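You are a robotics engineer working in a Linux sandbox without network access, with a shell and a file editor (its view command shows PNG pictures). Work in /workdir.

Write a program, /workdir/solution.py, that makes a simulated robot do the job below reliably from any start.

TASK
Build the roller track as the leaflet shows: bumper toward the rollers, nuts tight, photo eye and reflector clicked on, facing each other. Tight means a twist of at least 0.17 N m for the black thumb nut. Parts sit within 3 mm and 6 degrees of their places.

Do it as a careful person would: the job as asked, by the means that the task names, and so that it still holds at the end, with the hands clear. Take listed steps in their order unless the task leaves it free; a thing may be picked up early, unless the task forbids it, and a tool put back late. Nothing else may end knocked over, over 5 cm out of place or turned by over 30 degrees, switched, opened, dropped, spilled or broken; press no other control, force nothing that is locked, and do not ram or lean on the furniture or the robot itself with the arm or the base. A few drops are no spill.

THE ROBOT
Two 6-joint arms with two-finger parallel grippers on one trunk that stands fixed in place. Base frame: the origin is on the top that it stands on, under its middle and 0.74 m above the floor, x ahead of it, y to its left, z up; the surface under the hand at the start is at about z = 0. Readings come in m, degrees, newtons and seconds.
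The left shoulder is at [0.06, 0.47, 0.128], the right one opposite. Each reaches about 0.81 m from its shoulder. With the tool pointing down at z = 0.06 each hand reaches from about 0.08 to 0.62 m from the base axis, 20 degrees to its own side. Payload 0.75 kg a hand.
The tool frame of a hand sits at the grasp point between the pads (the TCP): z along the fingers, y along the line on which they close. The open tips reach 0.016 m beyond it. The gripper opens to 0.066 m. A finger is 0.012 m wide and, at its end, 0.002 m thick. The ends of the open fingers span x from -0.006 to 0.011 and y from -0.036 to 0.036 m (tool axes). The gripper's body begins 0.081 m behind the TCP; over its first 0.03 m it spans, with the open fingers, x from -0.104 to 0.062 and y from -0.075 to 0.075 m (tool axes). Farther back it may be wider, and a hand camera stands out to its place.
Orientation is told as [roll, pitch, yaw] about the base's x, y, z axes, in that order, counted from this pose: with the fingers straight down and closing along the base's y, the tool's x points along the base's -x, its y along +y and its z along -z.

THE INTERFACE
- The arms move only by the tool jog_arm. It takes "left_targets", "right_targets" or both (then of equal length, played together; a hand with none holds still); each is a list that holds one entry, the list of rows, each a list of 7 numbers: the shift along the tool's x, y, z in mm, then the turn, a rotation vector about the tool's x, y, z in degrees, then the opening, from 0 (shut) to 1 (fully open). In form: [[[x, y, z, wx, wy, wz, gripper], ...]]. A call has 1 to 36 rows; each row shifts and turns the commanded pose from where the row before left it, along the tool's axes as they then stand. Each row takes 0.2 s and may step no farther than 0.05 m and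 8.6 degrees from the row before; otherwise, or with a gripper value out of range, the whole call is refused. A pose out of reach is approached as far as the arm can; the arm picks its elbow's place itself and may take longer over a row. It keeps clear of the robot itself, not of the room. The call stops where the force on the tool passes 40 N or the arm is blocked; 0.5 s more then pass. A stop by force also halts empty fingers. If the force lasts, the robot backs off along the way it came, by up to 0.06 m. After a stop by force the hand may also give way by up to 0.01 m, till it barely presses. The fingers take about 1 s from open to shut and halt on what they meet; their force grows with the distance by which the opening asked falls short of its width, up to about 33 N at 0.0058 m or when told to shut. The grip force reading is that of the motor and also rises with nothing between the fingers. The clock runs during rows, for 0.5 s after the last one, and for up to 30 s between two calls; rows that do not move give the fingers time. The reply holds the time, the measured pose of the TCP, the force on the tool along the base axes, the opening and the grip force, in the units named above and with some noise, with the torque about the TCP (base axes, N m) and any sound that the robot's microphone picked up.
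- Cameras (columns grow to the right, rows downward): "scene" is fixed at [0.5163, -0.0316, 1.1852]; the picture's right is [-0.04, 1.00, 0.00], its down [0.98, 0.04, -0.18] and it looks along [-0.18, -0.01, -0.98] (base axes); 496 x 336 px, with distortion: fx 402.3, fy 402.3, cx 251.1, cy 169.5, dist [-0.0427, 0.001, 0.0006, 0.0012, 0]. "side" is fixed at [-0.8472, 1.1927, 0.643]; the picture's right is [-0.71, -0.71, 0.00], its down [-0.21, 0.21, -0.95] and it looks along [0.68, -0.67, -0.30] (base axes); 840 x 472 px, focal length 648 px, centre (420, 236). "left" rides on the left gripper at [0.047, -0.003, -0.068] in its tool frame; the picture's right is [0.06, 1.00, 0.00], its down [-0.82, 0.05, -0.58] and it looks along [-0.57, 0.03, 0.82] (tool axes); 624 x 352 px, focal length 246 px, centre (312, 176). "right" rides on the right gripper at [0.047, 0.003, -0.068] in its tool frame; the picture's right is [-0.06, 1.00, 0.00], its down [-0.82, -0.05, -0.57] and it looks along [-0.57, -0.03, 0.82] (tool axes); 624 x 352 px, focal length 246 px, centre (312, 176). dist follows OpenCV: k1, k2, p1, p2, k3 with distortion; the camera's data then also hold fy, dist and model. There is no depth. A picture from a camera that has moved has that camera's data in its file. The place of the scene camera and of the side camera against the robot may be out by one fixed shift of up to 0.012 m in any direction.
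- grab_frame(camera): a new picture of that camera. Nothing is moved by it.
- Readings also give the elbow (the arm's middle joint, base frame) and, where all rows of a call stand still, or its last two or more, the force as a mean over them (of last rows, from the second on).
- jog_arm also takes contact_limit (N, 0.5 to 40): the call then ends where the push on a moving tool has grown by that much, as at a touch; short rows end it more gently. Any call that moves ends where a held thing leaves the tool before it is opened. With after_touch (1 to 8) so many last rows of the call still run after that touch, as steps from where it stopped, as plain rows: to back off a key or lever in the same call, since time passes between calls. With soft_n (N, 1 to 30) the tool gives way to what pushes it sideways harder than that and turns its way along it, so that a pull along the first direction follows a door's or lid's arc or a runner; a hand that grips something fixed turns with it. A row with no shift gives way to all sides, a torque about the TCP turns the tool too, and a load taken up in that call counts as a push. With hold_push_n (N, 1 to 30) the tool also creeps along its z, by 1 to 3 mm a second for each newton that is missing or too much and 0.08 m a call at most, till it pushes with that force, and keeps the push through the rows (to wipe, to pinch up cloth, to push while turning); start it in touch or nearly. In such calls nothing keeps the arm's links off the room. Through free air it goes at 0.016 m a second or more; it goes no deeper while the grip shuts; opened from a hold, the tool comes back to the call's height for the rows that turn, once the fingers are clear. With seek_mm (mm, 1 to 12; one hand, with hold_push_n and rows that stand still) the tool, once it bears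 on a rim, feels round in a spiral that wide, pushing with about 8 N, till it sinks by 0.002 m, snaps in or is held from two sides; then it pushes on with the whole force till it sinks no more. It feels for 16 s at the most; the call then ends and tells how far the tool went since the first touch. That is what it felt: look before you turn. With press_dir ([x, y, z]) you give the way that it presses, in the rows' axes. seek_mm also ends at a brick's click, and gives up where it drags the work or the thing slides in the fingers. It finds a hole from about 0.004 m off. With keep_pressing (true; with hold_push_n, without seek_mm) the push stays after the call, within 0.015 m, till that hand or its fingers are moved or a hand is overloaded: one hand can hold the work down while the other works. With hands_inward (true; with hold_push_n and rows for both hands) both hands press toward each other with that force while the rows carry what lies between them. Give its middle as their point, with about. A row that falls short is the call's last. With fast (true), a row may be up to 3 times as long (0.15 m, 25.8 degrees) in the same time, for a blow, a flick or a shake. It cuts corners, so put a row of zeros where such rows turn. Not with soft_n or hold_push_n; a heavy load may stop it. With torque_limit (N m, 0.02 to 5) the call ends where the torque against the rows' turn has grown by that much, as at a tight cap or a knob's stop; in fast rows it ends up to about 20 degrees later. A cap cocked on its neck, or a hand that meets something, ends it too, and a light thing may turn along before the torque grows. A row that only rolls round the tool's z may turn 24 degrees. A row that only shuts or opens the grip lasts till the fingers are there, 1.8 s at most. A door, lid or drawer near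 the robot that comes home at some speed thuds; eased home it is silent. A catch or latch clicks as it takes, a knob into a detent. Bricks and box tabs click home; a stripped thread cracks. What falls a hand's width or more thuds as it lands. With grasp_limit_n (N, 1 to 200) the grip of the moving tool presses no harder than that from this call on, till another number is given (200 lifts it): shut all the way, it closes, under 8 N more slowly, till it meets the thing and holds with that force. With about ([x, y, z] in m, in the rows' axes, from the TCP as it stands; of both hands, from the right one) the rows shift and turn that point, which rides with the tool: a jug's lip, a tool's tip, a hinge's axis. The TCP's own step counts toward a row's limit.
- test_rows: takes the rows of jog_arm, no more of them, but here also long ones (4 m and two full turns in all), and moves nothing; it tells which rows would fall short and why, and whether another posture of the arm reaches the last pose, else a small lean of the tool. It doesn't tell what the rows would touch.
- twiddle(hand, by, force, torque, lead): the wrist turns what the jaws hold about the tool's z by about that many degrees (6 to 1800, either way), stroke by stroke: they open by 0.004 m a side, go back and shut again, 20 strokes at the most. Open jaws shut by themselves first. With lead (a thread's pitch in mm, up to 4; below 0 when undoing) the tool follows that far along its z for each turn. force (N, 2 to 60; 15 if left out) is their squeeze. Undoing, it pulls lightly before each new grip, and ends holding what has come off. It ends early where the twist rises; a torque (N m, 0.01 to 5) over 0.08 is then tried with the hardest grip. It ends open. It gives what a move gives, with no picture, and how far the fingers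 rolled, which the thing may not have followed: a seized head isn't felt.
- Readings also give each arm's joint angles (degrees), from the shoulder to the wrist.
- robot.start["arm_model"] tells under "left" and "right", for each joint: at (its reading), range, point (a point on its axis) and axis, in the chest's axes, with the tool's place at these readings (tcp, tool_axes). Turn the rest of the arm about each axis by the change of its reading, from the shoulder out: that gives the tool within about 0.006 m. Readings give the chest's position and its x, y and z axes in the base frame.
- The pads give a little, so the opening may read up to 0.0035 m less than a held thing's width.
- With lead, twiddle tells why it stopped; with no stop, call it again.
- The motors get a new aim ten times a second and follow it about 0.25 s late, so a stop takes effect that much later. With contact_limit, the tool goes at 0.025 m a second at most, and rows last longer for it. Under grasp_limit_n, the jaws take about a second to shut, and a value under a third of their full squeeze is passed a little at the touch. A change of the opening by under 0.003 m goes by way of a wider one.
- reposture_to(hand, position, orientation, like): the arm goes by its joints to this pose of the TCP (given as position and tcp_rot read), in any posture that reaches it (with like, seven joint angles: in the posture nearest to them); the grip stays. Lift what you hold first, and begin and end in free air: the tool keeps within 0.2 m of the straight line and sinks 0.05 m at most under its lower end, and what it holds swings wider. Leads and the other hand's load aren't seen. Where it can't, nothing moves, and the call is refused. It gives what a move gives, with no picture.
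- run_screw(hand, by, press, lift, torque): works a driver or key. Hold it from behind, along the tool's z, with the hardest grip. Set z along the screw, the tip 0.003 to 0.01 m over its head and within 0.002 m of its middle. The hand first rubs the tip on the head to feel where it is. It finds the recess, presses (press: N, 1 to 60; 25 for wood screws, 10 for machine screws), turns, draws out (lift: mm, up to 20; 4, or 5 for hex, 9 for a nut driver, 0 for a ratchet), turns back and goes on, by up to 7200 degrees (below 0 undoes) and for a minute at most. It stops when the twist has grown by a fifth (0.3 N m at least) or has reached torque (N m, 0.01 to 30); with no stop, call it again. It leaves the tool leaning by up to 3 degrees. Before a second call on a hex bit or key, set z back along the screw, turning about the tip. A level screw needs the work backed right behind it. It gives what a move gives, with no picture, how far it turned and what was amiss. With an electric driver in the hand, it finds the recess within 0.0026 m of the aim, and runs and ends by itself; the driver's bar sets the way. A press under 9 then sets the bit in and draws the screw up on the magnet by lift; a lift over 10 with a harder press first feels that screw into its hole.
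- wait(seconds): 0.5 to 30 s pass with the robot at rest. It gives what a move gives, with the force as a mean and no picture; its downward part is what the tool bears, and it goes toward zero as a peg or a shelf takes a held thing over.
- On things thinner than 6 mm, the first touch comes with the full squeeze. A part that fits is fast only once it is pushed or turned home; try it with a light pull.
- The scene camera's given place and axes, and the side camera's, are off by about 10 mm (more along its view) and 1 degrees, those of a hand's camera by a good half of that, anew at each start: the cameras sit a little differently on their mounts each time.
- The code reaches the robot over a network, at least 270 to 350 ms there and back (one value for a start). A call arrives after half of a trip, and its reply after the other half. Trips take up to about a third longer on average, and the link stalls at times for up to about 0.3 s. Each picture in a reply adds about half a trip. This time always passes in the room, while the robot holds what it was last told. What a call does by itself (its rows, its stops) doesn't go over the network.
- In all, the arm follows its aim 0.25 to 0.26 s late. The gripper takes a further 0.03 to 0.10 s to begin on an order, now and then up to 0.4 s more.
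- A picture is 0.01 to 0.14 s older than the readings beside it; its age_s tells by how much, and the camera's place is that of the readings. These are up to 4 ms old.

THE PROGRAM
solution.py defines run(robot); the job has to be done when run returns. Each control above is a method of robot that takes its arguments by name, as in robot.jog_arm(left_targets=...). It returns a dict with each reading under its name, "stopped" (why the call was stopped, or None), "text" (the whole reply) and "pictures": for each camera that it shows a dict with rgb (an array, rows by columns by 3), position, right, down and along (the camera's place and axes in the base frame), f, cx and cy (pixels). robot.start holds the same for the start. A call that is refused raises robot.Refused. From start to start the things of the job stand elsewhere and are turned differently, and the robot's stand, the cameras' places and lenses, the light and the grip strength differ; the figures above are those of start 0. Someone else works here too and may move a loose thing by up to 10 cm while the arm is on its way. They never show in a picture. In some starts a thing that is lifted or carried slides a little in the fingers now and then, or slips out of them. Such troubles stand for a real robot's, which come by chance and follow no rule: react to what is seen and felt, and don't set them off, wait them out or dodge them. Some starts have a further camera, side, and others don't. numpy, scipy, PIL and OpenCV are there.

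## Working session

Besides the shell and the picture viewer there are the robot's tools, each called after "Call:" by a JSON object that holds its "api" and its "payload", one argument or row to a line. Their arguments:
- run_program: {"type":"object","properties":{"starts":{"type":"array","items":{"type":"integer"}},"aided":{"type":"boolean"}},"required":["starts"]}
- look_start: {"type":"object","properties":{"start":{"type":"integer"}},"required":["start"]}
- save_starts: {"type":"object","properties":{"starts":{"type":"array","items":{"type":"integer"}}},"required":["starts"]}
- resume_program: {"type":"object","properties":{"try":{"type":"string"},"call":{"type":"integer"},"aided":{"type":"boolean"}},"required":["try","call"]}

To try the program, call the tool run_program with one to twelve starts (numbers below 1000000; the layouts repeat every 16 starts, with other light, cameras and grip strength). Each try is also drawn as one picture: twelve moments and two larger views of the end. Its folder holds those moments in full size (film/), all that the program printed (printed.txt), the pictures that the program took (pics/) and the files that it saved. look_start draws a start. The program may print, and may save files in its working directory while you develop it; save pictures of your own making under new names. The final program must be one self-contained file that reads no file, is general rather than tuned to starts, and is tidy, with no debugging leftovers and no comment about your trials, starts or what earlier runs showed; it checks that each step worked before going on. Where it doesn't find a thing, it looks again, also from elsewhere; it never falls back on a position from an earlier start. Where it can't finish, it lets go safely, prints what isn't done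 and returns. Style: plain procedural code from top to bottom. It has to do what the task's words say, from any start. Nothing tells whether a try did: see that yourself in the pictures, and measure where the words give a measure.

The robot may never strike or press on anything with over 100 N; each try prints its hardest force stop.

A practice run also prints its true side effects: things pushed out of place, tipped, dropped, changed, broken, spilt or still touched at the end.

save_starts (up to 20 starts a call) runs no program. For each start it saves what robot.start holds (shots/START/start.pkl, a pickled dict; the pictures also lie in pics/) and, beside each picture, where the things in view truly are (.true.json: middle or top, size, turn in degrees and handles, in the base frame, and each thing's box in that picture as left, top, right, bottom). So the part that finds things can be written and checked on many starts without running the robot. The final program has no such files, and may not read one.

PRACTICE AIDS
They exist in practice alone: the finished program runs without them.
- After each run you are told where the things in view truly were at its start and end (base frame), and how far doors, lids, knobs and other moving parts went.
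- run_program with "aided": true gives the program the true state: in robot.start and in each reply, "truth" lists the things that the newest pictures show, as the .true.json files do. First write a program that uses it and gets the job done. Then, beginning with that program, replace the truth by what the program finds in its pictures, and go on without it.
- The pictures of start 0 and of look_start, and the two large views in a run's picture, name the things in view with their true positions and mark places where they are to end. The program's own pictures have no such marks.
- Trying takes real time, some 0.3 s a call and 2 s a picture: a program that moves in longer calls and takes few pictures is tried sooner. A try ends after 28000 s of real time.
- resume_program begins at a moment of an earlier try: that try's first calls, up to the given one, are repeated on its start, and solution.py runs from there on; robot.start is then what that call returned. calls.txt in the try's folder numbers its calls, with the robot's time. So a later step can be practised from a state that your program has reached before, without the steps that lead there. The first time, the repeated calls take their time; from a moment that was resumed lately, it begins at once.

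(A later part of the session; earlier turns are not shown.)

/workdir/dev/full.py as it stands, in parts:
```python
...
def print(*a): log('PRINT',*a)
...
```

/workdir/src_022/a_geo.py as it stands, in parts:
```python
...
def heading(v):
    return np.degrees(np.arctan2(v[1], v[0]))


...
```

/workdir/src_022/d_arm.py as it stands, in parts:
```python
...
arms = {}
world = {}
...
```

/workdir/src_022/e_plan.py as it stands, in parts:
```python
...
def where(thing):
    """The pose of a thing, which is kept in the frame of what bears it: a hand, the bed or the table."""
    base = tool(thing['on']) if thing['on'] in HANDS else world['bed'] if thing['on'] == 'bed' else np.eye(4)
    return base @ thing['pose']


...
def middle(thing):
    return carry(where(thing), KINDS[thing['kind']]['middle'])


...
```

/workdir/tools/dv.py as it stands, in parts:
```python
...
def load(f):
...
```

```bash
cd /workdir && cat src/a_geo.py src/b_shapes.py dev/hook.py dev/full.py; cat tools/show.py
```

```text
"""Builds the roller track: strips, rollers, end stop, guide rails, nuts, photo eye and reflector.

Lengths are in mm and poses are 4 x 4 matrices. The readings of the arms are degrees off, so every
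grip and every fit is aimed by matching the edges of a model of the part to a hand camera's picture.
"""
import functools

import cv2
import numpy as np
from scipy.spatial import ConvexHull
from scipy.spatial.transform import Rotation

cv2.setNumThreads(1)
X, Y, Z = np.eye(3)


# ---------------------------------------------------------------- poses

def pose(shift=(0, 0, 0), turn=(0, 0, 0)):
    """Pose from a shift and a rotation vector in degrees."""
    T = np.eye(4)
    T[:3, :3] = cv2.Rodrigues(np.radians(np.array(turn, float)))[0]
    T[:3, 3] = shift
    return T


def step(v):
    return pose(v[:3], v[3:])


def unstep(T):
    return np.r_[T[:3, 3], np.degrees(Rotation.from_matrix(T[:3, :3]).as_rotvec())]


def frame(x, z, origin):
    """Pose with the given z axis, and with its x axis as near to x as can be."""
    z = unit(z)
    y = unit(np.cross(z, x))
    T = np.eye(4)
    T[:3] = np.c_[np.cross(y, z), y, z, origin]
    return T


def inv(T):
    return np.linalg.inv(T)


def adjoint(T):
    """Takes small steps from the frame of T to the frame that T is given in."""
    R = T[:3, :3]
    return np.block([[R, np.radians(np.cross(T[:3, 3], R.T).T)], [0 * R, R]])


def carry(T, points):
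    return np.asarray(points, float) @ T[:3, :3].T + T[:3, 3]


def norm(v):
    return np.sqrt(np.einsum('...i,...i', v, v))


def unit(v):
    return np.asarray(v, float) / (norm(v)[..., None] + 1e-12)


def angle(a, b):
    return np.degrees(np.arccos(np.clip(unit(a) @ unit(b), -1, 1)))


def heading(v):
    return np.degrees(np.arctan2(v[1], v[0]))


def shifted(T, by):
    return pose(by) @ T


def turned(T, turn, about):
    return pose(about, turn) @ pose(-np.asarray(about, float)) @ T


def spin(axis, degrees):
    return pose(turn=np.asarray(axis) * degrees)


def loose(T, about, mm, degrees):
    """A spread for track: likely shifts along and turns about the axes of the frame that T is given in."""
    sizes = np.diag(np.r_[np.ones(3) * mm, np.ones(3) * degrees])
    return adjoint(inv(T) @ pose(carry(T, about))) @ sizes


# ---------------------------------------------------------------- shapes
# A shape holds points on its edges (place, tangent and the normals of the two faces that meet there),
# tubes, whose outline depends on the view, and convex solids, which hide what lies behind them.

def solid(corners):
    """Its first point is its middle, and the second the corner farthest from there."""
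    middle = np.mean(corners, axis=0)
    corners = np.array([middle, *sorted(corners, key=lambda corner: -norm(corner - middle))])
    planes = np.unique(ConvexHull(corners).equations.round(4), axis=0)
    return dict(edges=[], tubes=[], solids=[(corners, planes)])


def edge(a, b, n1, n2, gap=2.0):
    a, b = np.array(a, float), np.array(b, float)
    count = max(1, int(norm(b - a) / gap + 0.37))
    places = a + np.outer((np.arange(count) + 0.5) / count, b - a)
    return dict(edges=[np.c_[places, np.tile(np.r_[unit(b - a), n1, n2], (count, 1))]], tubes=[], solids=[])


def join(*shapes):
    return {key: [item for shape in shapes for item in shape[key]] for key in ('edges', 'tubes', 'solids')}


def moved(shape, T):
    R = T[:3, :3]
    return dict(edges=[np.c_[carry(T, e[:, :3]), (e[:, 3:].reshape(-1, 3) @ R.T).reshape(-1, 9)] for e in shape['edges']],
                tubes=[(carry(T, a), carry(T, b), r) for a, b, r in shape['tubes']],
                solids=[(carry(T, corners), planes @ inv(T)) for corners, planes in shape['solids']])


def prism(profile, y0, y1, foot=True):
    """Edges of a profile, given counterclockwise in x and z, drawn out along y."""
    points = [np.array([x, 0.0, z]) for x, z in profile]
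    sides = list(zip(points, points[1:] + points[:1]))
    normals = [unit(np.cross(Y, b - a)) for a, b in sides]
    pieces = []
    for i, (a, b) in enumerate(sides):
        if foot or normals[i][2] > -0.9:
            pieces += [edge(a + y * Y, b + y * Y, normals[i], side * Y) for y, side in ((y0, -1), (y1, 1))]
        if foot or min(normals[i][2], normals[i - 1][2]) > -0.9:
            pieces.append(edge(a + y0 * Y, a + y1 * Y, normals[i], normals[i - 1]))
    return join(*pieces)


def block(xs, ys, zs):
    return solid([(x, y, z) for x in xs for y in ys for z in zs])


def box(xs, ys, zs, foot=True):
    (x0, x1), (y0, y1), (z0, z1) = sorted(xs), sorted(ys), sorted(zs)
    return join(prism([(x0, z0), (x1, z0), (x1, z1), (x0, z1)], y0, y1, foot), block(xs, ys, zs))


def ring(x, y, z, radius, up=1, outer=1):
    turn = np.linspace(0, 2 * np.pi, int(8 + 3.3 * radius), endpoint=False)
    out = np.c_[np.cos(turn), np.sin(turn), 0 * turn]
    points = np.c_[[x, y, z] + radius * out, np.cross(Z, out), np.tile(up * Z, (len(out), 1)), out if outer else 0 * out]
    return dict(edges=[points], tubes=[], solids=[])


def cylinder(x, y, radius, z0, z1, foot=True):
    turn = np.linspace(0, 2 * np.pi, 12, endpoint=False)
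    body = solid([(x + radius * np.cos(t), y + radius * np.sin(t), z) for t in turn for z in (z0, z1)])
    body['tubes'] = [(np.array([x, y, z0], float), np.array([x, y, z1], float), radius)]
    return join(body, ring(x, y, z1, radius), *([ring(x, y, z0, radius, -1)] if foot else []))


def cloud(shape, gap=3.0):
    """Points on the surfaces of a shape's solids."""
    points = []
    for corners, _ in shape['solids']:
        for a, b, c in corners[ConvexHull(corners).simplices]:
            count = int(max(norm(b - a), norm(c - a), norm(c - b)) / gap) + 1
            u, v = np.mgrid[:count + 1, :count + 1].reshape(2, -1, 1) / count
            points.append((a + u * (b - a) + v * (c - a))[(u + v)[:, 0] < 1.001])
    points = np.vstack(points)
    return points[np.unique((points * 1.3 / gap).round(), axis=0, return_index=True)[1]]


def fingers(opening):
    """The fingers and the gripper's front in the tool's frame."""
    blade = [(8.4, 0, 16), (-1.2, 0, 16), (8.4, 1.9, 16), (-1.2, 1.9, 16), (-32, 8.6, -68), (-32, 38, -68),
             (19.5, 25.6, -38.8), (18.5, 5.6, -38.8), (19.5, 38, -68), (18.5, 8.6, -68)]
    root = [(x, y, z) for x, z in ((15, -37), (22, -44), (26, -49), (27.5, -54), (27, -75), (15, -75)) for y in (6, 36)]
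    return join(*(solid([(x, side * (opening / 2 + y), z) for x, y, z in part]) for part in (blade, root) for side in (-1, 1)))


def finger_edges(opening):
    lines = [((8.4, 0, 16), (-1.2, 0, 16), 0.8), ((-1.2, 0, 16), (-25.7, 6.8, -50.8), 2), ((8.4, 1.9, 16), (19.5, 25.6, -38.8), 2)]
    return join(*(edge(*[(x, side * (opening / 2 + y), z) for x, y, z in (a, b)], X, -Z, gap) for a, b, gap in lines for side in (-1, 1)))


def bed_shape():
    """The origin lies on the table amid the four studs, and x points to the end stop."""
    pieces = [box((-150, 176.7), (-75.3, 75.3), (0.3, 9.4))]
    for side in (-1, 1):
        post = [(151, 59), (158.3, 59), (158.3, 68.7), (165.5, 68.7), (165.5, 59), (172.8, 59), (172.8, 74.8), (151, 74.8)]
        pieces += [box((-142.4, 142.4), (58 * side, 72 * side), (9.4, 18.1), False),
                   box((28, 56), (75.3 * side, 109 * side), (0.3, 9)),
                   cylinder(42, 97 * side, 7, 9, 36.7), cylinder(42, 97 * side, 3.75, 36.7, 45.5),
                   cylinder(-105, 65 * side, 2.7, 18, 66), cylinder(105, 65 * side, 2.7, 18, 66),
                   moved(prism([(x, y * side) for x, y in post[::side]], -42, -9.4), pose(turn=(-90, 0, 0))),
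                   block((151, 158.3), (59 * side, 74.8 * side), (9, 42)), block((165.5, 172.8), (59 * side, 74.8 * side), (9, 42)),
                   block((158.3, 165.5), (68.7 * side, 74.8 * side), (9, 42))]
    return join(*pieces)


def strip_shape():
    notches = 35 * (np.arange(8) - 3.5)
    profile = [(-142.5, 0), (142.5, 0), (142.5, 20)]
    for x in notches[::-1]:
        profile += [(x + 5.5, 20), (x + 3.7, 18), (x + 3.7, 9), (x - 3.7, 9), (x - 3.7, 18), (x - 5.5, 20)]
    teeth = zip(np.r_[-142.5, notches + 3.7], np.r_[notches - 3.7, 142.5])
    return join(prism(profile + [(-142.5, 20)], -7, 7), block((-142.5, 142.5), (-7, 7), (0, 9)),
                *(solid([(x, y, z) for x, z in ((a, 9), (b, 9), (a, 18), (b, 18), (a + 1.8, 20), (b - 1.8, 20)) for y in (-7, 7)]) for a, b in teeth),
                *(ring(x, 0, z, 3.3, up, 0) for x in (-105, 105) for z, up in ((0, -1), (20, 1))))


def roller_shape():
    end = join(ring(0, 0, 55.9, 9.7), ring(0, 0, 56.2, 8.3, 1, 0), ring(0, 0, 56.2, 2.95, 1, 0), cylinder(0, 0, 2.95, 56.2, 69, False))
    return join(moved(dict(cylinder(0, 0, 10, -55, 55), edges=[]), ALONG_X), moved(end, ALONG_X), moved(end, inv(ALONG_X)))


ALONG_X = pose(turn=(0, 90, 0))
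TRAY = 8
BED = bed_shape()
STRIP = strip_shape()
RAIL = join(box((-142.5, 142.5), (-7, 7), (0, 12)), *(ring(x, 0, z, 3.3, up, 0) for x in (-105, 105) for z, up in ((0, -1), (12, 1))))
ROLLER = roller_shape()
STOP = join(box((-68, 68), (-3, 3), (0, 52)), box((-40, 40), (3, 9), (33.2, 47)))
NUT = join(cylinder(0, 0, 11.3, 4, 12.8), ring(0, 0, 12.8, 3.2, 1, 0), cylinder(0, 0, 8.7, 0, 4), ring(0, 0, 0, 3.2, -1, 0))
SOCKET = ring(0, 0, 0, 4.2, -1, 0)
EYE = join(box((-9.6, 9.6), (-12.7, 12.7), (0, 33.5)), SOCKET, moved(cylinder(0, 0, 6.7, 9.6, 13), pose((0, 0, 24.4)) @ ALONG_X))
REFLECTOR = join(box((-7.6, 7.6), (-14.6, 14.6), (0, 35.4)), SOCKET, box((7.6, 9.5), (-13.6, 13.6), (12.9, 35.2)))
LEAFLET = moved(box((0, 1.5), (-210, 210), (0, 300)), pose(turn=(0, 32, 0)))
BODY = join(block((-30, 30), (-79, 79), (-115, -74)), block((-35, 35), (-40, 40), (-215, -115)), block((30, 64), (-16, 16), (-112, -58)),
            solid([(x, y, z) for x, z in ((-30, -100), (-100, -82), (-135, -115), (-135, -160), (-30, -160)) for y in (-28, 28)]))
import pickle,time,sys,traceback,os
np.set_printoptions(precision=2,suppress=True,linewidth=200)
_LOG=open('log.txt','w',buffering=1)
_S=dict(n=0,pics=0,t=0,cur=None)
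_print=print
def log(*a): _print(f"[{_S['n']} {_S['t']:.0f}s]",*a,file=_LOG)
def down(x,y,z,yaw=0,pitch=0): return pose((x,y,z),(0,0,yaw))@pose(turn=(0,180+pitch,0))
def truth(name):
    return [t for t in world['truth'] if name in t['name']]
class _R:
    def __init__(s,r): s.r=r; s.start=r.start; s.Refused=r.Refused
    def __getattr__(s,k):
        f=getattr(s.r,k)
        def g(**a):
            if _S['t']>_S.get('limit',1e9): raise Exception('dev time limit')
            r=f(**a); _S['n']+=1; _S['t']=r.get('time',_S['t'])
            if 'truth' in r: world['truth']=r['truth']['things'] if isinstance(r['truth'],dict) else r['truth']
            if k=='grab_frame':
                _flush(); _S['pics']+=1; p=r['pictures'][a['camera']]; _S['raw']=p
            elif k!='test_rows':
                h=a.get('hand') or ('left' if 'left_targets' in a else 'right')
                extra=[l for l in r['text'].split('\n') if not l.startswith(('left_','right_','time','chest')) and 'joints allow' not in l]
                if extra or _S.get('verbose'): log('  >',k,{x:v for x,v in a.items() if 'targets' not in x},'F',r[h+'_ft_force'],'M',r[h+'_moment'],'open',r[h+'_opening'],r[h+'_gripper_force'],' / '.join(extra))
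            return r
        return g
def _flush():
    c=_S['cur']
    if c: pickle.dump(c,open(f"p{c['no']:03d}.pkl",'wb'))
    _S['cur']=None
_look0=look
def look(hand):
    pic=_look0(hand); _S['cur']=dict(no=_S['pics'],call=_S['n'],raw=_S['raw'],hand=hand,pose=pic['pose'],mount=arms[hand]['mount'],opening=arms[hand]['opening'],fits=[]); return pic
_hunt0=hunt
def hunt(pic,shape,T,spread,others=(),**k):
    t=time.process_time(); f=_hunt0(pic,shape,T,spread,others,**k)
    name=([n for n,v in globals().items() if v is shape]+['BED'])[0]
    if _S['cur']: _S['cur']['fits'].append(dict(name=name,prior=inv(pic['pose'])@T,view=inv(pic['pose'])@f['pose'],spread=spread,match=f['match'],others=[(carry(inv(pic['pose']),c),p@pic['pose']) for c,p in others] if name=='ROLLER' else ()))
    log(f"  p{_S['pics']} {name} m{f['match']:.2f} n{f['count']}",unstep(inv(T)@f['pose']),'sd',np.sqrt(np.diag(np.linalg.inv(f['told']+1e-4*np.eye(6)))).round(1),f"{time.process_time()-t:.1f}s"); return f
def checkpoint(name):
    pickle.dump((arms,{k:v for k,v in world.items() if k!='robot'},_S['n']),open(f'ck_{name}.pkl','wb')); log('CHECKPOINT',name)
def restore(robot,f):
    a,w,n=pickle.load(open('/workdir/runs/'+f,'rb')); arms.update(a); world.update(w,robot=robot); _S['n']=n
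def dev(f):
    def run(robot):
        t=robot.start.get('truth')
        if t: world['truth']=t['things'] if isinstance(t,dict) else t
        try: f(_R(robot))
        except Exception: log(traceback.format_exc()); _print(traceback.format_exc()[-150:])
        _flush()
    return run
def view(hand,target,d,yaw,lean):
    T=down(0,0,0,yaw,35-lean); T[:3,3]=np.array(target)-T[:3,:3]@(MOUNT[hand][:3,3]+MOUNT[hand][:3,2]*d); return T
def tpose(t,dz=0): return pose(np.array(t['centre'])*1000+[0,0,dz],(0,0,t['yaw']))
def wspread(T,mm,deg):
    R=T[:3,:3].T; S=np.zeros((6,6)); S[:3,:3]=R*mm; S[3:,3:]=R*deg; return S

_play0=play
_MV=open('moves.txt','w')
def play(hand,aims,grip=None,**o):
    a=arms[hand]; before=joints(hand,a['read']); a0=joints(hand,a['aim']); sag=a['sag'].copy(); who=sys._getframe(1).f_code.co_name+'<'+sys._getframe(2).f_code.co_name
    try: return _play0(hand,aims,grip,**o)
    finally: _print(_S['n'],_S['t'],hand,who,len(aims),int(held(hand) is not None),*np.r_[before,a0,joints(hand,aims[-1]),joints(hand,a['read']),sag,a['force']].round(3),file=_MV,flush=True)
_hold0=hold_at
def hold_at(hand,T,mm,high,points):
    n=_S['n']
    try: _hold0(hand,T,mm,high,points)
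    finally:
        off=np.reshape(carry(tool(hand),points)-carry(T,points),(-1,3)); log('  hold_at',_S['n']-n,off[norm(off[:,:2]).argmax()].round(1))
def _true(thing):
    tr=world.get('truth') or []; b=[t for t in tr if 'bed' in t['name']]
    if b: _S['tbed']=pose(np.array(b[0]['centre'])*[1000,1000,0],b[0]['yaw']*Z)@pose(-13.5*X)
    c=[t for t in tr if thing['kind'].split()[-1] in t['name'] and thing['kind'].split()[0] in t['name']]
    if not c or 'tbed' not in _S: return ''
    m=carry(inv(world['bed']),middle(thing)); B=pose(_S['tbed'][:3,3],heading(world['bed'][:3,0])*Z) if abs((heading(world['bed'][:3,0])-heading(_S['tbed'][:3,0])+180)%360-180)<1 else _S['tbed']
    t=min(c,key=lambda t:norm(carry(inv(B),np.array(t['centre'])*1000)-m)); d=carry(inv(B),np.array(t['centre'])*1000)-m
    return f"TRUE-est {d.round(1)} yaw {(t['yaw']-heading(B[:3,0])+180)%360-180:.0f} tilt {t['tilt']}" if norm(d)<45 else ''
_log0=log
def log(*a):
    if a[0] in ('hover','down','wiggled','result','NUT','HARD','hold','place','seated'):
        l=sys._getframe(1).f_locals; a+=(_true(l.get('thing') or l.get('nut')),)
    _log0(*a)
_S['limit']=3300
def print(*a): log('PRINT',*a)
_persist=persist
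def persist(what,*a):
    log('=====',what,f'cpu {time.process_time():.0f}')
    try: r=_persist(what,*a)
    except Exception as e:
        if 'dev time' in str(e): raise
        log('CRASH',traceback.format_exc()); r=False
    _S['step']=_S.get('step',0)+1
    if not r:
        log('FAILED',what); _S['fails']=_S.get('fails',0)+1
        if _S['fails']>2 or 'bed' in what or 'strip' in what: return False
        _persist('clear',lambda:(draw_back(),stand_clear()))
    checkpoint(f"{_S['step']:02d}"); return True
run=dev(run)
# show.py rundir scale cols nos... -> v/a.png  (red: fit, green: prior with -p; -n no overlay)
exec(open('/workdir/tools/dv.py').read())
A=[a for a in sys.argv[1:] if not a.startswith('-')]; d=glob.glob('/workdir/runs/'+A[0]+'*')[0]; s=float(A[1]); c=int(A[2]); ims=[]
for no in A[3:]:
    no,*crop=no.split(':')
    r=pickle.load(open(f'{d}/p{int(no):03d}.pkl','rb')); p=prepare(r['raw']); p['pose']=np.eye(4)
    if 'mount' in r: p['fingers']=moved(fingers(r['opening']),inv(r['mount']))['solids']
    it=[(globals()[f['name']],f['view'],(255,0,0) if f['match']>.36 else (255,0,255)) for f in r['fits']]
    if '-p' in sys.argv: it=[(globals()[f['name']],f['prior'],(0,255,0)) for f in r['fits']]+it
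    if '-n' in sys.argv: it=[]
    z=float(crop[2]) if crop else s; im=draw(p,it,z)
    if crop:
        w,h=int(624*s),int(352*s); u=int(np.clip(float(crop[0])*z-w/2,0,im.shape[1]-w)); v=int(np.clip(float(crop[1])*z-h/2,0,im.shape[0]-h)); im=im[v:v+h,u:u+w].copy()
    ims.append(label(im,f"{no} c{r['call']} "+' '.join(f"{f['name'][:3]}{f['match']:.2f}" for f in r['fits'][:6])))
sheet('/workdir/v/a.png',ims,c)
```

```bash
cd /workdir && for s in 80 81 82 83 85 86 92 93 95; do echo "== $s"; grep -n -E "PRINT|FAILED|CRASH" runs/022_start$s/log.txt | cut -c1-140; done
```

```text
== 80
555:[857 1730s] PRINT fit the reflector: the reflector does not sit in its place
576:[876 1759s] PRINT The roller track is built.
== 81
542:[783 1639s] PRINT The roller track is built.
== 82
293:[359 784s] PRINT fit the nut: the fingers missed the nut
415:[603 1224s] PRINT fit the nut: the fingers missed the nut
593:[918 1877s] PRINT fit the photo eye: the photo eye does not go in
624:[955 1944s] PRINT fit the photo eye: the photo eye does not go in
625:[964 1976s] PRINT fit the photo eye: the photo eye has to be looked at and taken anew
662:[1023 2117s] PRINT fit the photo eye: the photo eye does not go in
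663:[1032 2150s] PRINT fit the photo eye: the photo eye has to be looked at and taken anew
700:[1089 2289s] PRINT fit the photo eye: the photo eye does not go in
701:[1098 2321s] PRINT fit the photo eye: the photo eye has to be looked at and taken anew
738:[1155 2460s] PRINT fit the photo eye: the photo eye does not go in
739:[1164 2492s] PRINT fit the photo eye: the photo eye has to be looked at and taken anew
761:[1197 2576s] PRINT The roller track is built.
== 83
239:[291 602s] PRINT fit the end stop: the end stop slipped out of the fingers
562:[772 1613s] PRINT The roller track is built.
== 85
384:[501 1066s] PRINT fit the nut: the bed had to be found anew
599:[912 1870s] PRINT The roller track is built.
== 86
124:[160 366s] PRINT fit the steel roller: the steel roller slipped out of the fingers
190:[240 532s] PRINT fit the steel roller: the steel roller slipped out of the fingers
237:[308 759s] PRINT fit the steel roller: the fingers missed the steel roller
243:[321 808s] PRINT fit the steel roller: the steel roller is not where it was
245:[330 834s] PRINT fit the steel roller: the steel roller has to be looked at and taken anew
259:[356 1113s] PRINT fit the steel roller: the steel roller could not be brought into the right grip
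260:[358 1118s] PRINT fit the steel roller: the steel roller has to be looked at and taken anew
262:[364 1168s] PRINT fit the steel roller: the steel roller has to be looked at and taken anew
264:[371 1222s] PRINT fit the steel roller: the steel roller has to be looked at and taken anew
266:[379 1280s] PRINT fit the steel roller: the steel roller has to be looked at and taken anew
268:[387 1338s] PRINT fit the steel roller: the steel roller has to be looked at and taken anew
270:[395 1398s] PRINT fit the steel roller: the steel roller has to be looked at and taken anew
271:[395 1398s] FAILED fit the steel roller
558:[869 2380s] PRINT fit the photo eye: the photo eye is not where it was
580:[905 2464s] PRINT fit the reflector: the reflector is not where it was
583:[921 2515s] PRINT fit the reflector: the reflector is not where it was
591:[944 2590s] PRINT fit the reflector: the fingers missed the reflector
598:[966 2647s] PRINT fit the reflector: the reflector is not where it was
601:[984 2714s] PRINT fit the reflector: the reflector is not where it was
604:[1000 2787s] PRINT fit the reflector: the reflector is not where it was
607:[1016 2854s] PRINT fit the reflector: the reflector has to be looked at and taken anew
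630:[1052 2958s] PRINT The roller track is built.
== 92
108:[143 337s] PRINT fit the orange roller: the orange roller slipped out of the fingers
115:[157 372s] PRINT fit the orange roller: the fingers missed the orange roller
616:[902 1784s] PRINT The roller track is built.
== 93
559:[790 1704s] PRINT The roller track is built.
== 95
574:[823 1748s] PRINT The roller track is built.
```

```bash
cd /workdir && sed -n '108,135p;178,275p' runs/022_start86/log.txt | cut -c1-200
```

```text
[146 333s]   p48 BED m0.57 n289 [ 0.01  0.21 -0.17  0.01 -0.04 -0.  ] sd [0.1 0.1 0.2 0.1 0.1 0.1] 0.0s
[146 333s] down 17 [-0.32 -1.46  9.31 -0.23 -1.46  9.64] TRUE-est [-0.4  0.5  0.5] yaw -180 tilt 26
[148 335s]   p49 BED m0.59 n312 [-0.08 -0.15 -0.11 -0.03 -0.04  0.01] sd [0.1 0.1 0.2 0.1 0.1 0.1] 0.0s
[148 335s] down 11 [-0.15 -0.81  1.69 -0.2  -0.81  2.53] TRUE-est [-0.5 -0.1 -0.1] yaw -180 tilt 26
[149 337s] seated 2 [ 0.16  0.3  -0.22  0.31  0.31 -0.54] [3.3 6.3 7.8] TRUE-est [0.2 0.7 0.4] yaw -180 tilt 27
[152 340s]   p50 BED m0.57 n471 [-0.09  0.18 -0.06  0.    0.03  0.08] sd [0.2 0.2 0.5 0.2 0.2 0.1] 0.0s
[152 340s] result [ 0.77  0.39 -0.7   0.92  0.39 -0.74] [-0.    0.05  0.05] TRUE-est [-0.4  0.5  0.7] yaw -180 tilt 15
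[152 340s] CHECKPOINT 05
[152 340s] ===== fit the steel roller cpu 37
[152 340s] PLAN steel roller right 0.2445532899672343 False False [ 410.14 -280.74   17.48] lean 0.34971586963090273 x 16.8000000000064
[155 354s] hold 0.0 36 pegs 0 TRUE-est [ 0.7 -1.2 -0. ] yaw -4 tilt 4
[156 356s]   hold_at 0 [-0.6  0.3 -1.9]
[157 358s] at grip [ 0.04 -0.92  1.8   0.08  0.15  0.08]
[158 359s] closed 18.9 20
[159 361s] place 0.24444751166823062 30 lean 30.000345060790718 TRUE-est [ 1.1 -1.4 -0.8] yaw -4 tilt 4
[160 366s]   > jog_arm {} F [3.5, 2.7, 0.4] M [0.12, -0.22, 0.06] open 0.0 21.7 stopped in row 20 (right hand): the held thing left the tool; the commanded pose is now the measured one
[160 366s] PRINT fit the steel roller: the steel roller slipped out of the fingers
[166 382s]   stock steel roller 0.57 0.38 0.35
[166 382s] PLAN steel roller right 0.24453524932724877 False False [ 256.61 -281.5    18.32] lean 0.022953639643190298 x 16.8000000000064
[168 388s] hold 0.0 36 pegs 0 TRUE-est [ 0.8 -1.3 -0.3] yaw -4 tilt 4
[169 390s]   hold_at 0 [ 0.1 -1.  -0.8]
[170 392s] at grip [-0.63  0.12  0.59  0.14 -0.19 -0.06]
[171 393s] closed 18.9 20
[172 395s] place 0.24444544867090048 30 lean 30.000112975362818 TRUE-est [ 1.  -1.4 -1.1] yaw -5 tilt 4
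[175 408s]   p56 BED m0.57 n907 [ 0.16  0.09 -0.09  0.01 -0.05 -0.01] sd [0.2 0.1 0.4 0.2 0.2 0.1] 0.1s
[177 410s]   p57 BED m0.58 n360 [ 0.02 -0.14 -0.3  -0.08 -0.01 -0.01] sd [0.1 0.1 0.3 0.1 0.1 0.1] 0.1s
[179 413s]   hold_at 2 [ 0.5  0.  -1. ]
[179 413s] hover ['right'] [ 0.5  -0.03 19.99  0.1  -0.03 20.05] TRUE-est [ 0.   0.8 -0. ] yaw -180 tilt 26
[227 505s] seated 2 [ 0.02 -0.1  -0.24  0.56 -0.09 -0.03] [-1.3 -2.4  6.2] TRUE-est [-0.3 -0.3  0.1] yaw -180 tilt 11
[230 508s]   p72 BED m0.63 n549 [-0.13  0.05 -0.27 -0.01  0.01  0.07] sd [0.2 0.1 0.1 0.2 0.1 0.1] 0.1s
[230 508s] result [-0.62 -1.83  1.7   0.17 -1.82 -0.  ] [0.   0.82 0.14] TRUE-est [ 0.2  1.5 -0.9] yaw -180 tilt 15
[230 508s] CHECKPOINT 08
[230 508s] ===== fit the steel roller cpu 45
[230 508s] PLAN steel roller right 0.9498940157367407 False False [496.7  -87.16   9.07] lean 14.976134555446905 x 16.8000000000064
[233 520s] hold 0.804396370398891 27.0 pegs 0 TRUE-est [ 0.1  0.4 -0.1] yaw -147 tilt 178
[235 524s]   hold_at 1 [0.8 0.  0.9]
[237 526s] at grip [ 0.52  0.42  0.06 -0.05  0.04  0.29]
[238 528s] closed 18.9 20
[239 530s] place 0.14444486318870675 30 lean 15.000094217376951 TRUE-est [0.3 0.1 0.5] yaw -147 tilt 180
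[240 532s]   > jog_arm {} F [-12.8, -11.7, -4.4] M [0.15, -0.3, 0.03] open 0.0 21.8 stopped in row 7 (right hand): the held thing left the tool; the commanded pose is now the measured one
[240 532s] PRINT fit the steel roller: the steel roller slipped out of the fingers
[249 565s]   stock steel roller 0.49 0.36 0.33
[249 565s] PLAN steel roller right 1.3493636528031132 False False [  62.59 -237.3    10.12] lean 15.02097727985186 x 16.8000000000064
[253 588s] hold 0.8126367406185693 27.0 pegs 0 TRUE-est [ 0.6 -2.6  0.7] yaw -16 tilt 0
[255 591s]   hold_at 1 [ 0.5 -0.7 -0.7]
[256 593s] at grip [-1.1   0.42  1.83 -0.07 -0.14 -0.11]
[257 594s] closed 18.9 20
[258 596s] place 0.14444446073937509 30 lean 15.000003666572793 TRUE-est [ 1.9 -1.8  0.1] yaw -16 tilt 1
[261 607s]   p78 BED m0.51 n1453 [ 0.49 -0.24 -0.06 -0.04 -0.05 -0.11] sd [0.1 0.1 0.2 0.2 0.1 0.1] 0.1s
[263 610s]   p79 BED m0.68 n375 [ 0.07 -0.13 -0.39  0.   -0.06  0.02] sd [0.1 0.1 0.1 0.1 0.1 0. ] 0.1s
[266 614s]   hold_at 3 [-0.6  0.4  0.6]
[266 614s] hover ['right'] [-0.59  0.46 21.57  0.02  0.46 21.39] TRUE-est [ 0.2  0.1 -0.5] yaw -180 tilt 31
[268 616s]   p80 BED m0.68 n333 [ 0.23 -0.25  0.22  0.04 -0.03  0.  ] sd [0.1 0.1 0.1 0.1 0.1 0. ] 0.1s
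[268 616s] down 17 [-0.63 -0.13  8.31 -0.3  -0.12  8.19] TRUE-est [ 0.3 -0.4 -0.3] yaw -180 tilt 30
[270 618s]   p81 BED m0.63 n330 [-0.06  0.32 -0.04 -0.02 -0.01  0.  ] sd [0.1 0.1 0.1 0.1 0.1 0. ] 0.1s
[270 618s] down 11 [-0.71  0.03  3.28 -0.24  0.03  3.22] TRUE-est [ 0.3 -0.5 -0.3] yaw -180 tilt 30
[271 620s] seated 2 [-0.1   0.82  0.25  0.35  0.82 -0.29] [-0.7  0.9  7.2] TRUE-est [ 0.8 -0.4 -0. ] yaw -180 tilt 31
[274 624s]   p82 BED m0.69 n577 [-0.32  0.12 -0.11  0.01 -0.03  0.04] sd [0.1 0.1 0.1 0.1 0.1 0. ] 0.1s
[274 624s] result [-1.42 -1.94  2.27 -0.61 -1.92  0.55] [ 0.    0.83 -0.07] TRUE-est [ 1.   2.5 -1.4] yaw -180 tilt 45
[274 624s] CHECKPOINT 09
[274 624s] ===== fit the steel roller cpu 51
[274 624s] PLAN steel roller right 3.304258361419523 False False [ 247.32 -500.41   10.63] lean 21.11026449548626 x 19.885456374557176
[277 642s] hold 1.9220321006979044 24 pegs 0 TRUE-est [ 1.7 -1.2  0.1] yaw -97 tilt 0
[278 645s]   hold_at 0 [ 0.6 -0.2 -1.3]
[279 646s] at grip [ 0.3   0.55  0.01  0.03 -0.06 -0.04]
[280 648s] closed 18.9 20
[281 650s] place 0.2020668392940039 30 lean 21.13208929780013 TRUE-est [ 1.6 -0.5  0.2] yaw -97 tilt 0
[284 664s]   p84 BED m0.64 n1031 [ 0.17 -0.53 -0.31 -0.03 -0.04 -0.04] sd [0.1 0.1 0.2 0.1 0.1 0.1] 0.1s
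[286 667s]   p85 BED m0.54 n529 [ 0.36 -0.21 -0.19 -0.   -0.05 -0.02] sd [0.1 0.1 0.1 0.1 0.1 0. ] 0.1s
[288 670s]   hold_at 2 [ 0.4 -0.1 -0.7]
[288 670s] hover ['right'] [ 0.43 -0.11 20.3   0.1  -0.11 20.52] TRUE-est [ 0.4 -1.6 -0.5] yaw -180 tilt 2
[290 671s]   p86 BED m0.51 n540 [-0.01  0.15 -0.07 -0.02 -0.    0.02] sd [0.1 0.1 0.1 0.1 0.1 0. ] 0.1s
[290 671s] down 17 [ 0.35 -0.28  8.87  0.33 -0.27  9.88] TRUE-est [ 0.4 -0.4 -0.5] yaw -180 tilt 2
[292 674s]   p87 BED m0.49 n541 [ 0.05 -0.23  0.07 -0.02  0.   -0.  ] sd [0.1 0.1 0.1 0.1 0.1 0. ] 0.1s
[292 674s] down 11 [ 0.28 -0.21  3.62  0.28 -0.21  4.61] TRUE-est [ 0.5 -0.5 -0.2] yaw -180 tilt 2
[293 676s] seated 2 [0.45 0.98 0.01 0.46 0.98 0.07] [0.  1.6 6.9] TRUE-est [ 0.4 -0.7 -0.1] yaw -180 tilt 2
[296 679s]   p88 BED m0.63 n655 [ 0.1  -0.06 -0.03  0.   -0.02  0.  ] sd [0.1 0.2 0.2 0.1 0.1 0. ] 0.1s
[296 679s] result [-0.52  0.89 -0.19 -0.36  0.89  0.06] [-0.   -0.11  0.07] TRUE-est [ 0.3 -0.5 -0. ] yaw -180 tilt 15
[296 679s] CHECKPOINT 10
[296 679s] ===== fit the steel roller cpu 57
[296 679s] PLAN steel roller left 4.29759094562312 False False [269.96 120.    11.73] lean 15.056437350347439 x 24.8000000000064
[300 716s] hold inf 24 pegs 0 
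[300 716s] PLAN steel roller left 9.71695315140884 False False [314.87 119.37  10.02] lean 29.99998244089396 x -3.1999999999936004
[302 749s] hold 6.558635354066487 24 pegs 0 
[303 751s]   hold_at 0 [-0.3  0.2  0.9]
[305 754s] at grip [ 1.16  1.54 -5.54 -0.22  0.02  0.6 ]
[306 755s] closed 0.0 20
[308 759s] PRINT fit the steel roller: the fingers missed the steel roller
[310 763s] PLAN steel roller left 18.31798542522384 False True [315.03 118.62  10.02] lean 29.999961098310184 x 16.8000000000064
[312 794s] hold 8.916228580660533 24 pegs 0 
[316 800s]   hold_at 3 [ 0.4 -0.6  0. ]
[318 802s] at grip [ 0.91 -0.35 -2.18 -0.1  -0.03 -0.11]
[319 804s] closed 0.0 20
[321 808s] PRINT fit the steel roller: the steel roller is not where it was
[330 834s]   stock steel roller 0.43 0.38 0.15
[330 834s] PRINT fit the steel roller: the steel roller has to be looked at and taken anew
[338 897s]   stock steel roller 0.28 0.20 0.19
[338 897s] PLAN steel roller left 8.546473384400798 False False [372.   122.17  32.83] lean 15.035248344559871 x 24.8000000000064
[346 960s] hold 6.998762094204998 24 pegs 0 
[346 960s] PLAN steel roller left 5.387769197774756 False False [418.5  105.43  33.42] lean 14.924569126964016 x -3.1999999999936
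[348 987s] hold 5.0203663875174005 27.0 pegs 0 
[348 987s] PLAN steel roller left 5.628484321471275 False False [354.77  99.34  31.14] lean 14.99046476910609 x 24.8000000000064
[350 1014s] hold 6.772318550477851 24 pegs 0 
[350 1014s] PLAN steel roller left 6.294629853004077 False False [353.88  98.8   29.5 ] lean 16.437348663692052 x -6.0673816627948485
[352 1047s] hold inf 24 pegs 0 
[352 1047s] PLAN steel roller left 6.9420747686007696 False False [353.04  99.3   22.59] lean 2.082849912232094 x -3.1999999999936
[354 1080s] hold inf 24 pegs 0 
[354 1080s] PLAN steel roller left 10.58225676954887 False False [347.9   98.94  17.88] lean 30.000068004520134 x -31.1999999999936
[356 1113s] hold inf 24 pegs 0 
[356 1113s] PRINT fit the steel roller: the steel roller could not be brought into the right grip
[358 1118s] PRINT fit the steel roller: the steel roller has to be looked at and taken anew
[364 1168s]   stock steel roller 0.48 0.21 0.15
[364 1168s] PRINT fit the steel roller: the steel roller has to be looked at and taken anew
[371 1222s]   stock steel roller 0.22 0.20 0.09
[371 1222s] PRINT fit the steel roller: the steel roller has to be looked at and taken anew
[379 1280s]   stock steel roller 0.31 0.27 0.22
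[379 1280s] PRINT fit the steel roller: the steel roller has to be looked at and taken anew
[387 1338s]   stock steel roller 0.40 0.13 0.13
[387 1338s] PRINT fit the steel roller: the steel roller has to be looked at and taken anew
[395 1398s]   stock steel roller 0.42 0.33 0.14
[395 1398s] PRINT fit the steel roller: the steel roller has to be looked at and taken anew
[395 1398s] FAILED fit the steel roller
[396 1436s] CHECKPOINT 11
[396 1436s] ===== fit the end stop cpu 1562
[403 1456s]   stock steel roller 0.40 0.17 0.15
[403 1456s] PLAN end stop left 0.30022900091159 False False [417.34 213.64  32.42] lean 15.696117588281144 x 23.679153095141455
```

```bash
cd /workdir && ls runs/022_start86 | head -20; ls runs/022_start86/film* ; python - <<'E'
exec(open('/workdir/tools/dv.py').read())
import pickle
for n in ('07','08','09','10','11'):
    a,w,k=pickle.load(open(f'/workdir/runs/022_start86/ck_{n}.pkl','rb'))
    world.update(w); arms.update(a)
    print(n,k,'bed',w['bed'][:3,3].round(),heading(w['bed'][:3,0]).round(), w['strays'],w['misses'])
    for t in w['things']:
        if t['kind']=='steel roller' and t['on']!='bed': print('   ',middle(t).round(),heading(where(t)[:3,0]).round(),round(t['score'],2))
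tr=w['truth']
for t in tr: print(t['name'],np.round(np.array(t['centre'])*1000),t['yaw'],t.get('tilt'))
E
```

```text
calls.txt
ck_01.pkl
ck_02.pkl
ck_03.pkl
ck_04.pkl
ck_05.pkl
ck_06.pkl
ck_07.pkl
ck_08.pkl
ck_09.pkl
ck_10.pkl
ck_11.pkl
ck_12.pkl
ck_13.pkl
ck_14.pkl
ck_15.pkl
ck_16.pkl
ck_17.pkl
ck_18.pkl
ck_19.pkl
runs/022_start86/film.png

runs/022_start86/film:
00_0s.png
01_53s.png
02_123s.png
03_222s.png
04_356s.png
05_565s.png
06_932s.png
07_1205s.png
08_1527s.png
09_1884s.png
10_2443s.png
11_2958s.png
07 208 bed [322.  35.   0.] 5.0 {'steel roller'} []
    [ 247. -500.   11.] -2.0 0.42
    [  63. -237.   10.] 80.0 0.41
    [ 145. -247.    9.] 108.0 0.37
    [497. -87.   9.] 127.0 0.35
08 230 bed [322.  34.   0.] 5.0 {'steel roller'} []
    [ 247. -500.   11.] -2.0 0.42
    [  63. -237.   10.] 80.0 0.41
    [497. -87.   9.] 127.0 0.35
09 274 bed [322.  34.   0.] 5.0 {'steel roller'} []
    [ 247. -500.   11.] -2.0 0.42
    [270. 120.  12.] 6.0 0.49
10 296 bed [322.  34.   0.] 5.0 {'steel roller'} []
    [270. 120.  12.] 6.0 0.49
11 396 bed [322.  34.   0.] 5.0 {'steel roller'} [('steel roller', array([314.81, 118.12,   9.96]))]
roller track bed [339.  37.  33.] 5.0 0
white bearing strip [331. -28.  28.] -175.0 0
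teal guide rail [352. 403.  14.] 0.0 0
white bearing strip [319. 101.  28.] 5.0 0
teal guide rail [352. 358.  14.] 0.0 0
steel roller [272.  33.  30.] -175.0 45
steel roller [378.  42.  30.] -175.0 15
steel roller [237.  29.  30.] -175.0 15
steel roller [308.  35.  30.] -175.0 15
steel roller [486. -58.  29.] -127.0 154
steel roller [342.  38.  30.] -175.0 15
orange brake roller [412.  44.  30.] -175.0 15
orange brake roller [447.  47.  30.] -175.0 15
yellow end stop [418. 218.  34.] -90.0 0
black thumb nut [ 372. -475.    7.] 65.0 0
black thumb nut [ 493. -371.   15.] 79.0 0
```

View /workdir/runs/022_start86/film.png

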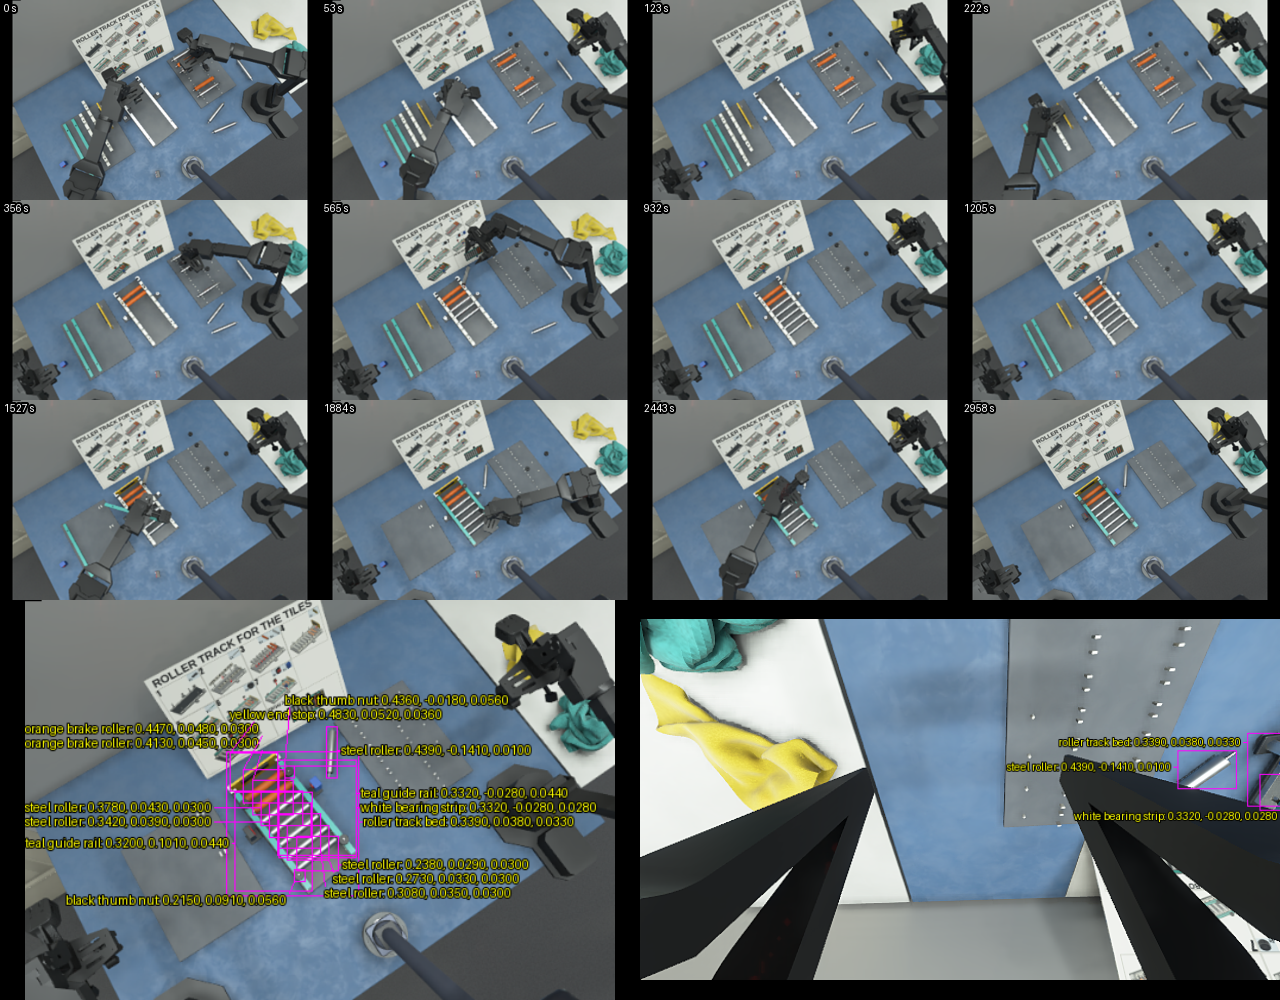

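```bash
cd /workdir && cat tools/dv.py; ls runs/022_start86/p*.pkl | wc -l; python tools/show.py 022_start86 1 2 74 75 76 91 92 93 -n
```

```text
import os; os.environ['OPENBLAS_NUM_THREADS']='1'
import glob,pickle,sys,time,json
import numpy as np, cv2
np.set_printoptions(precision=2,suppress=True,linewidth=170)
for _f in sorted(glob.glob('/workdir/src/*.py')): exec(compile(open(_f).read(),_f,'exec'))
def draw(pic,items,s=2,gamma=0.7,others=()):
    im=cv2.resize((255*(pic['rgb']/255.)**gamma).astype(np.uint8),None,fx=s,fy=s,interpolation=cv2.INTER_CUBIC)
    for it in items:
        shape,T=it[:2]; col=it[2] if len(it)>2 else (255,0,0)
        f=outline(pic,shape,T,others)
        if len(f)==0: continue
        for p in project(pic,carry(inv(pic['pose'])@T,f[:,:3])):
            cv2.circle(im,tuple(int(v) for v in ((p+.5)*s-.5)*16),int(8*max(1,s/2)),col,-1,cv2.LINE_AA,4)
    return im
def label(im,t): cv2.putText(im,str(t),(4,14),0,0.5,(255,255,0),1); return im
def sheet(f,ims,c):
    h=max(i.shape[0] for i in ims); w=max(i.shape[1] for i in ims)
    W=np.zeros((h*((len(ims)+c-1)//c),w*c,3),np.uint8)
    for k,i in enumerate(ims): W[k//c*h:k//c*h+i.shape[0],k%c*w:k%c*w+i.shape[1]]=i
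    cv2.imwrite(f,W[:,:,::-1])
MOUNT0={h:frame(np.array([s*.0600,.9982,0]),np.array([-.574,s*.0345,.818]),[47,-s*3,-68]) for h,s in(('left',1),('right',-1))}
def rpy(a): return Rotation.from_euler('xyz',a,degrees=True).as_matrix()@np.diag([-1.,1,-1])
def stpose(st,h):
    T=np.eye(4); T[:3,:3]=rpy(st[h+'_tcp_rot']); T[:3,3]=np.array(st[h+'_position'])*1000; return T
def load(f):
    L=pickle.load(open(f,'rb')); P=[]; M={}
    for l in L:
        p=prepare(l['pic']); p.update(cam=l['cam'],tag=l['tag'],st=l['st'],truth=l.get('truth')); P.append(p)
        h=l['cam']
        if h in MOUNT0:
            p['opening']=l['st'][h+'_opening']*1000
            if h not in M:
                p['pose']=MOUNT0[h]
                b=max((track(p,finger_edges(p['opening']),pose((0,0,z)),np.diag([4,3,3,.4,.4,.4])) for z in(-10,-5,0,5,10)),key=lambda f:f['match'])
                M[h]=inv(b['pose'])@MOUNT0[h]; print(h,'mount',unstep(b['pose']),b['match'])
            p['mount']=M[h]; p['tool']=p['read']@inv(MOUNT0[h]); p['pose']=p['tool']@M[h]
            p['fingers']=moved(fingers(p['opening']),inv(M[h]))['solids']
    return P
def wspread(T,centre,mm,deg):
    "spread in shape frame for world-axis shifts and turns about centre"
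    R=T[:3,:3].T; c=carry(inv(T),centre); S=np.zeros((6,6)); S[:3,:3]=R*mm; S[3:,3:]=R*deg; S[:3,3:]=np.radians(np.cross(c,S[3:,3:].T)).T; return S
def shapefit(make,P0,pics,Ts,fixed=(),iters=4,reach=(3,2,2,1.5,1.5,1.5),others=None,sig=3):
    "joint fit of shape parameters and per-picture poses"
    p=dict(P0); K=[k for k in p if k not in fixed]; Ts=list(Ts)
    for it in range(iters):
        S=make(p); dS=[make(dict(p,**{k:p[k]+.002})) for k in K]
        H=np.zeros((len(K)+6*len(pics),)*2); g=np.zeros(len(H)); ms=[]
        for j,pic in enumerate(pics):
            f=outline(pic,S,Ts[j],others[j] if others else (),gap=1.5); px,n,mv=linearise(pic,Ts[j],f); way,cl=nearest_edges(pic,px,n,reach[it]); Jp=np.einsum('ni,nij->nj',n,mv)
            eye=carry(inv(Ts[j]),pic['pose'][:3,3])
            def allpts(S):
                o=[np.vstack(S['edges'])[:,:6]]
                for a,b,r in S['tubes']:
                    ax=unit(b-a); out=eye-a-ax*((eye-a)@ax); near=min(.9,r/norm(out))
                    for s in(-1,1):
                        rim=r*(near*unit(out)+s*np.sqrt(1-near**2)*np.cross(ax,unit(out))); o.append(edge(a+rim,b+rim,Z,Z)['edges'][0][:,:6])
                return np.vstack(o)
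            A=allpts(S); from scipy.spatial import cKDTree; idx=cKDTree(A).query(f)[1]
            J=np.zeros((len(f),len(H))); J[:,len(K)+6*j:][:,:6]=Jp
            for k,s in enumerate(dS):
                B=allpts(s)
                if len(B)==len(A): J[:,k]=((B-A)[idx,:3]*Jp[:,:3]).sum(1)/.002
            w=cl/(1+(way/(.4*reach[it]))**2)**2; H+=(J.T*w)@J; g+=(J.T*w)@way; ms.append(np.mean(cl*np.exp(-(way/.8)**2)))
        H[range(len(K)),range(len(K))]+=1/sig**2; H+=np.eye(len(H))*1e-3
        d=np.linalg.solve(H,g)
        for k,v in zip(K,d): p[k]+=v
        Ts=[T@step(v) for T,v in zip(Ts,d[len(K):].reshape(-1,6))]
    sd=np.sqrt(np.diag(np.linalg.inv(H)))
    print(' '.join(f'{k}={p[k]:.2f}({s:.2f})' for k,s in zip(K,sd)),np.array(ms))
    return p,Ts
def loadp(run,no):
    d=glob.glob('/workdir/runs/'+run+'*')[0]; r=pickle.load(open(f'{d}/p{int(no):03d}.pkl','rb')); p=prepare(r['raw']); p['no']=no; p['rec']=r
    if 'mount' in r: p.update(pose=r['pose'],hand=r['hand'],fingers=moved(fingers(r['opening']),inv(r['mount']))['solids'])
    return p
def ray(p,u,v): return p['pose'][:3,:3]@np.r_[(np.array([u,v])-p['centre'])/p['f'],1]
def ground(p,u,v,z=0): r=ray(p,u,v); o=p['pose'][:3,3]; return o+r*(z-o[2])/r[2]
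def tri(*obs):
    A=np.zeros((3,3)); b=np.zeros(3)
    for p,u,v in obs: r=unit(ray(p,u,v)); M=np.eye(3)-np.outer(r,r); A+=M; b+=M@p['pose'][:3,3]
    return np.linalg.solve(A,b)
def log(*a): pass
263
```

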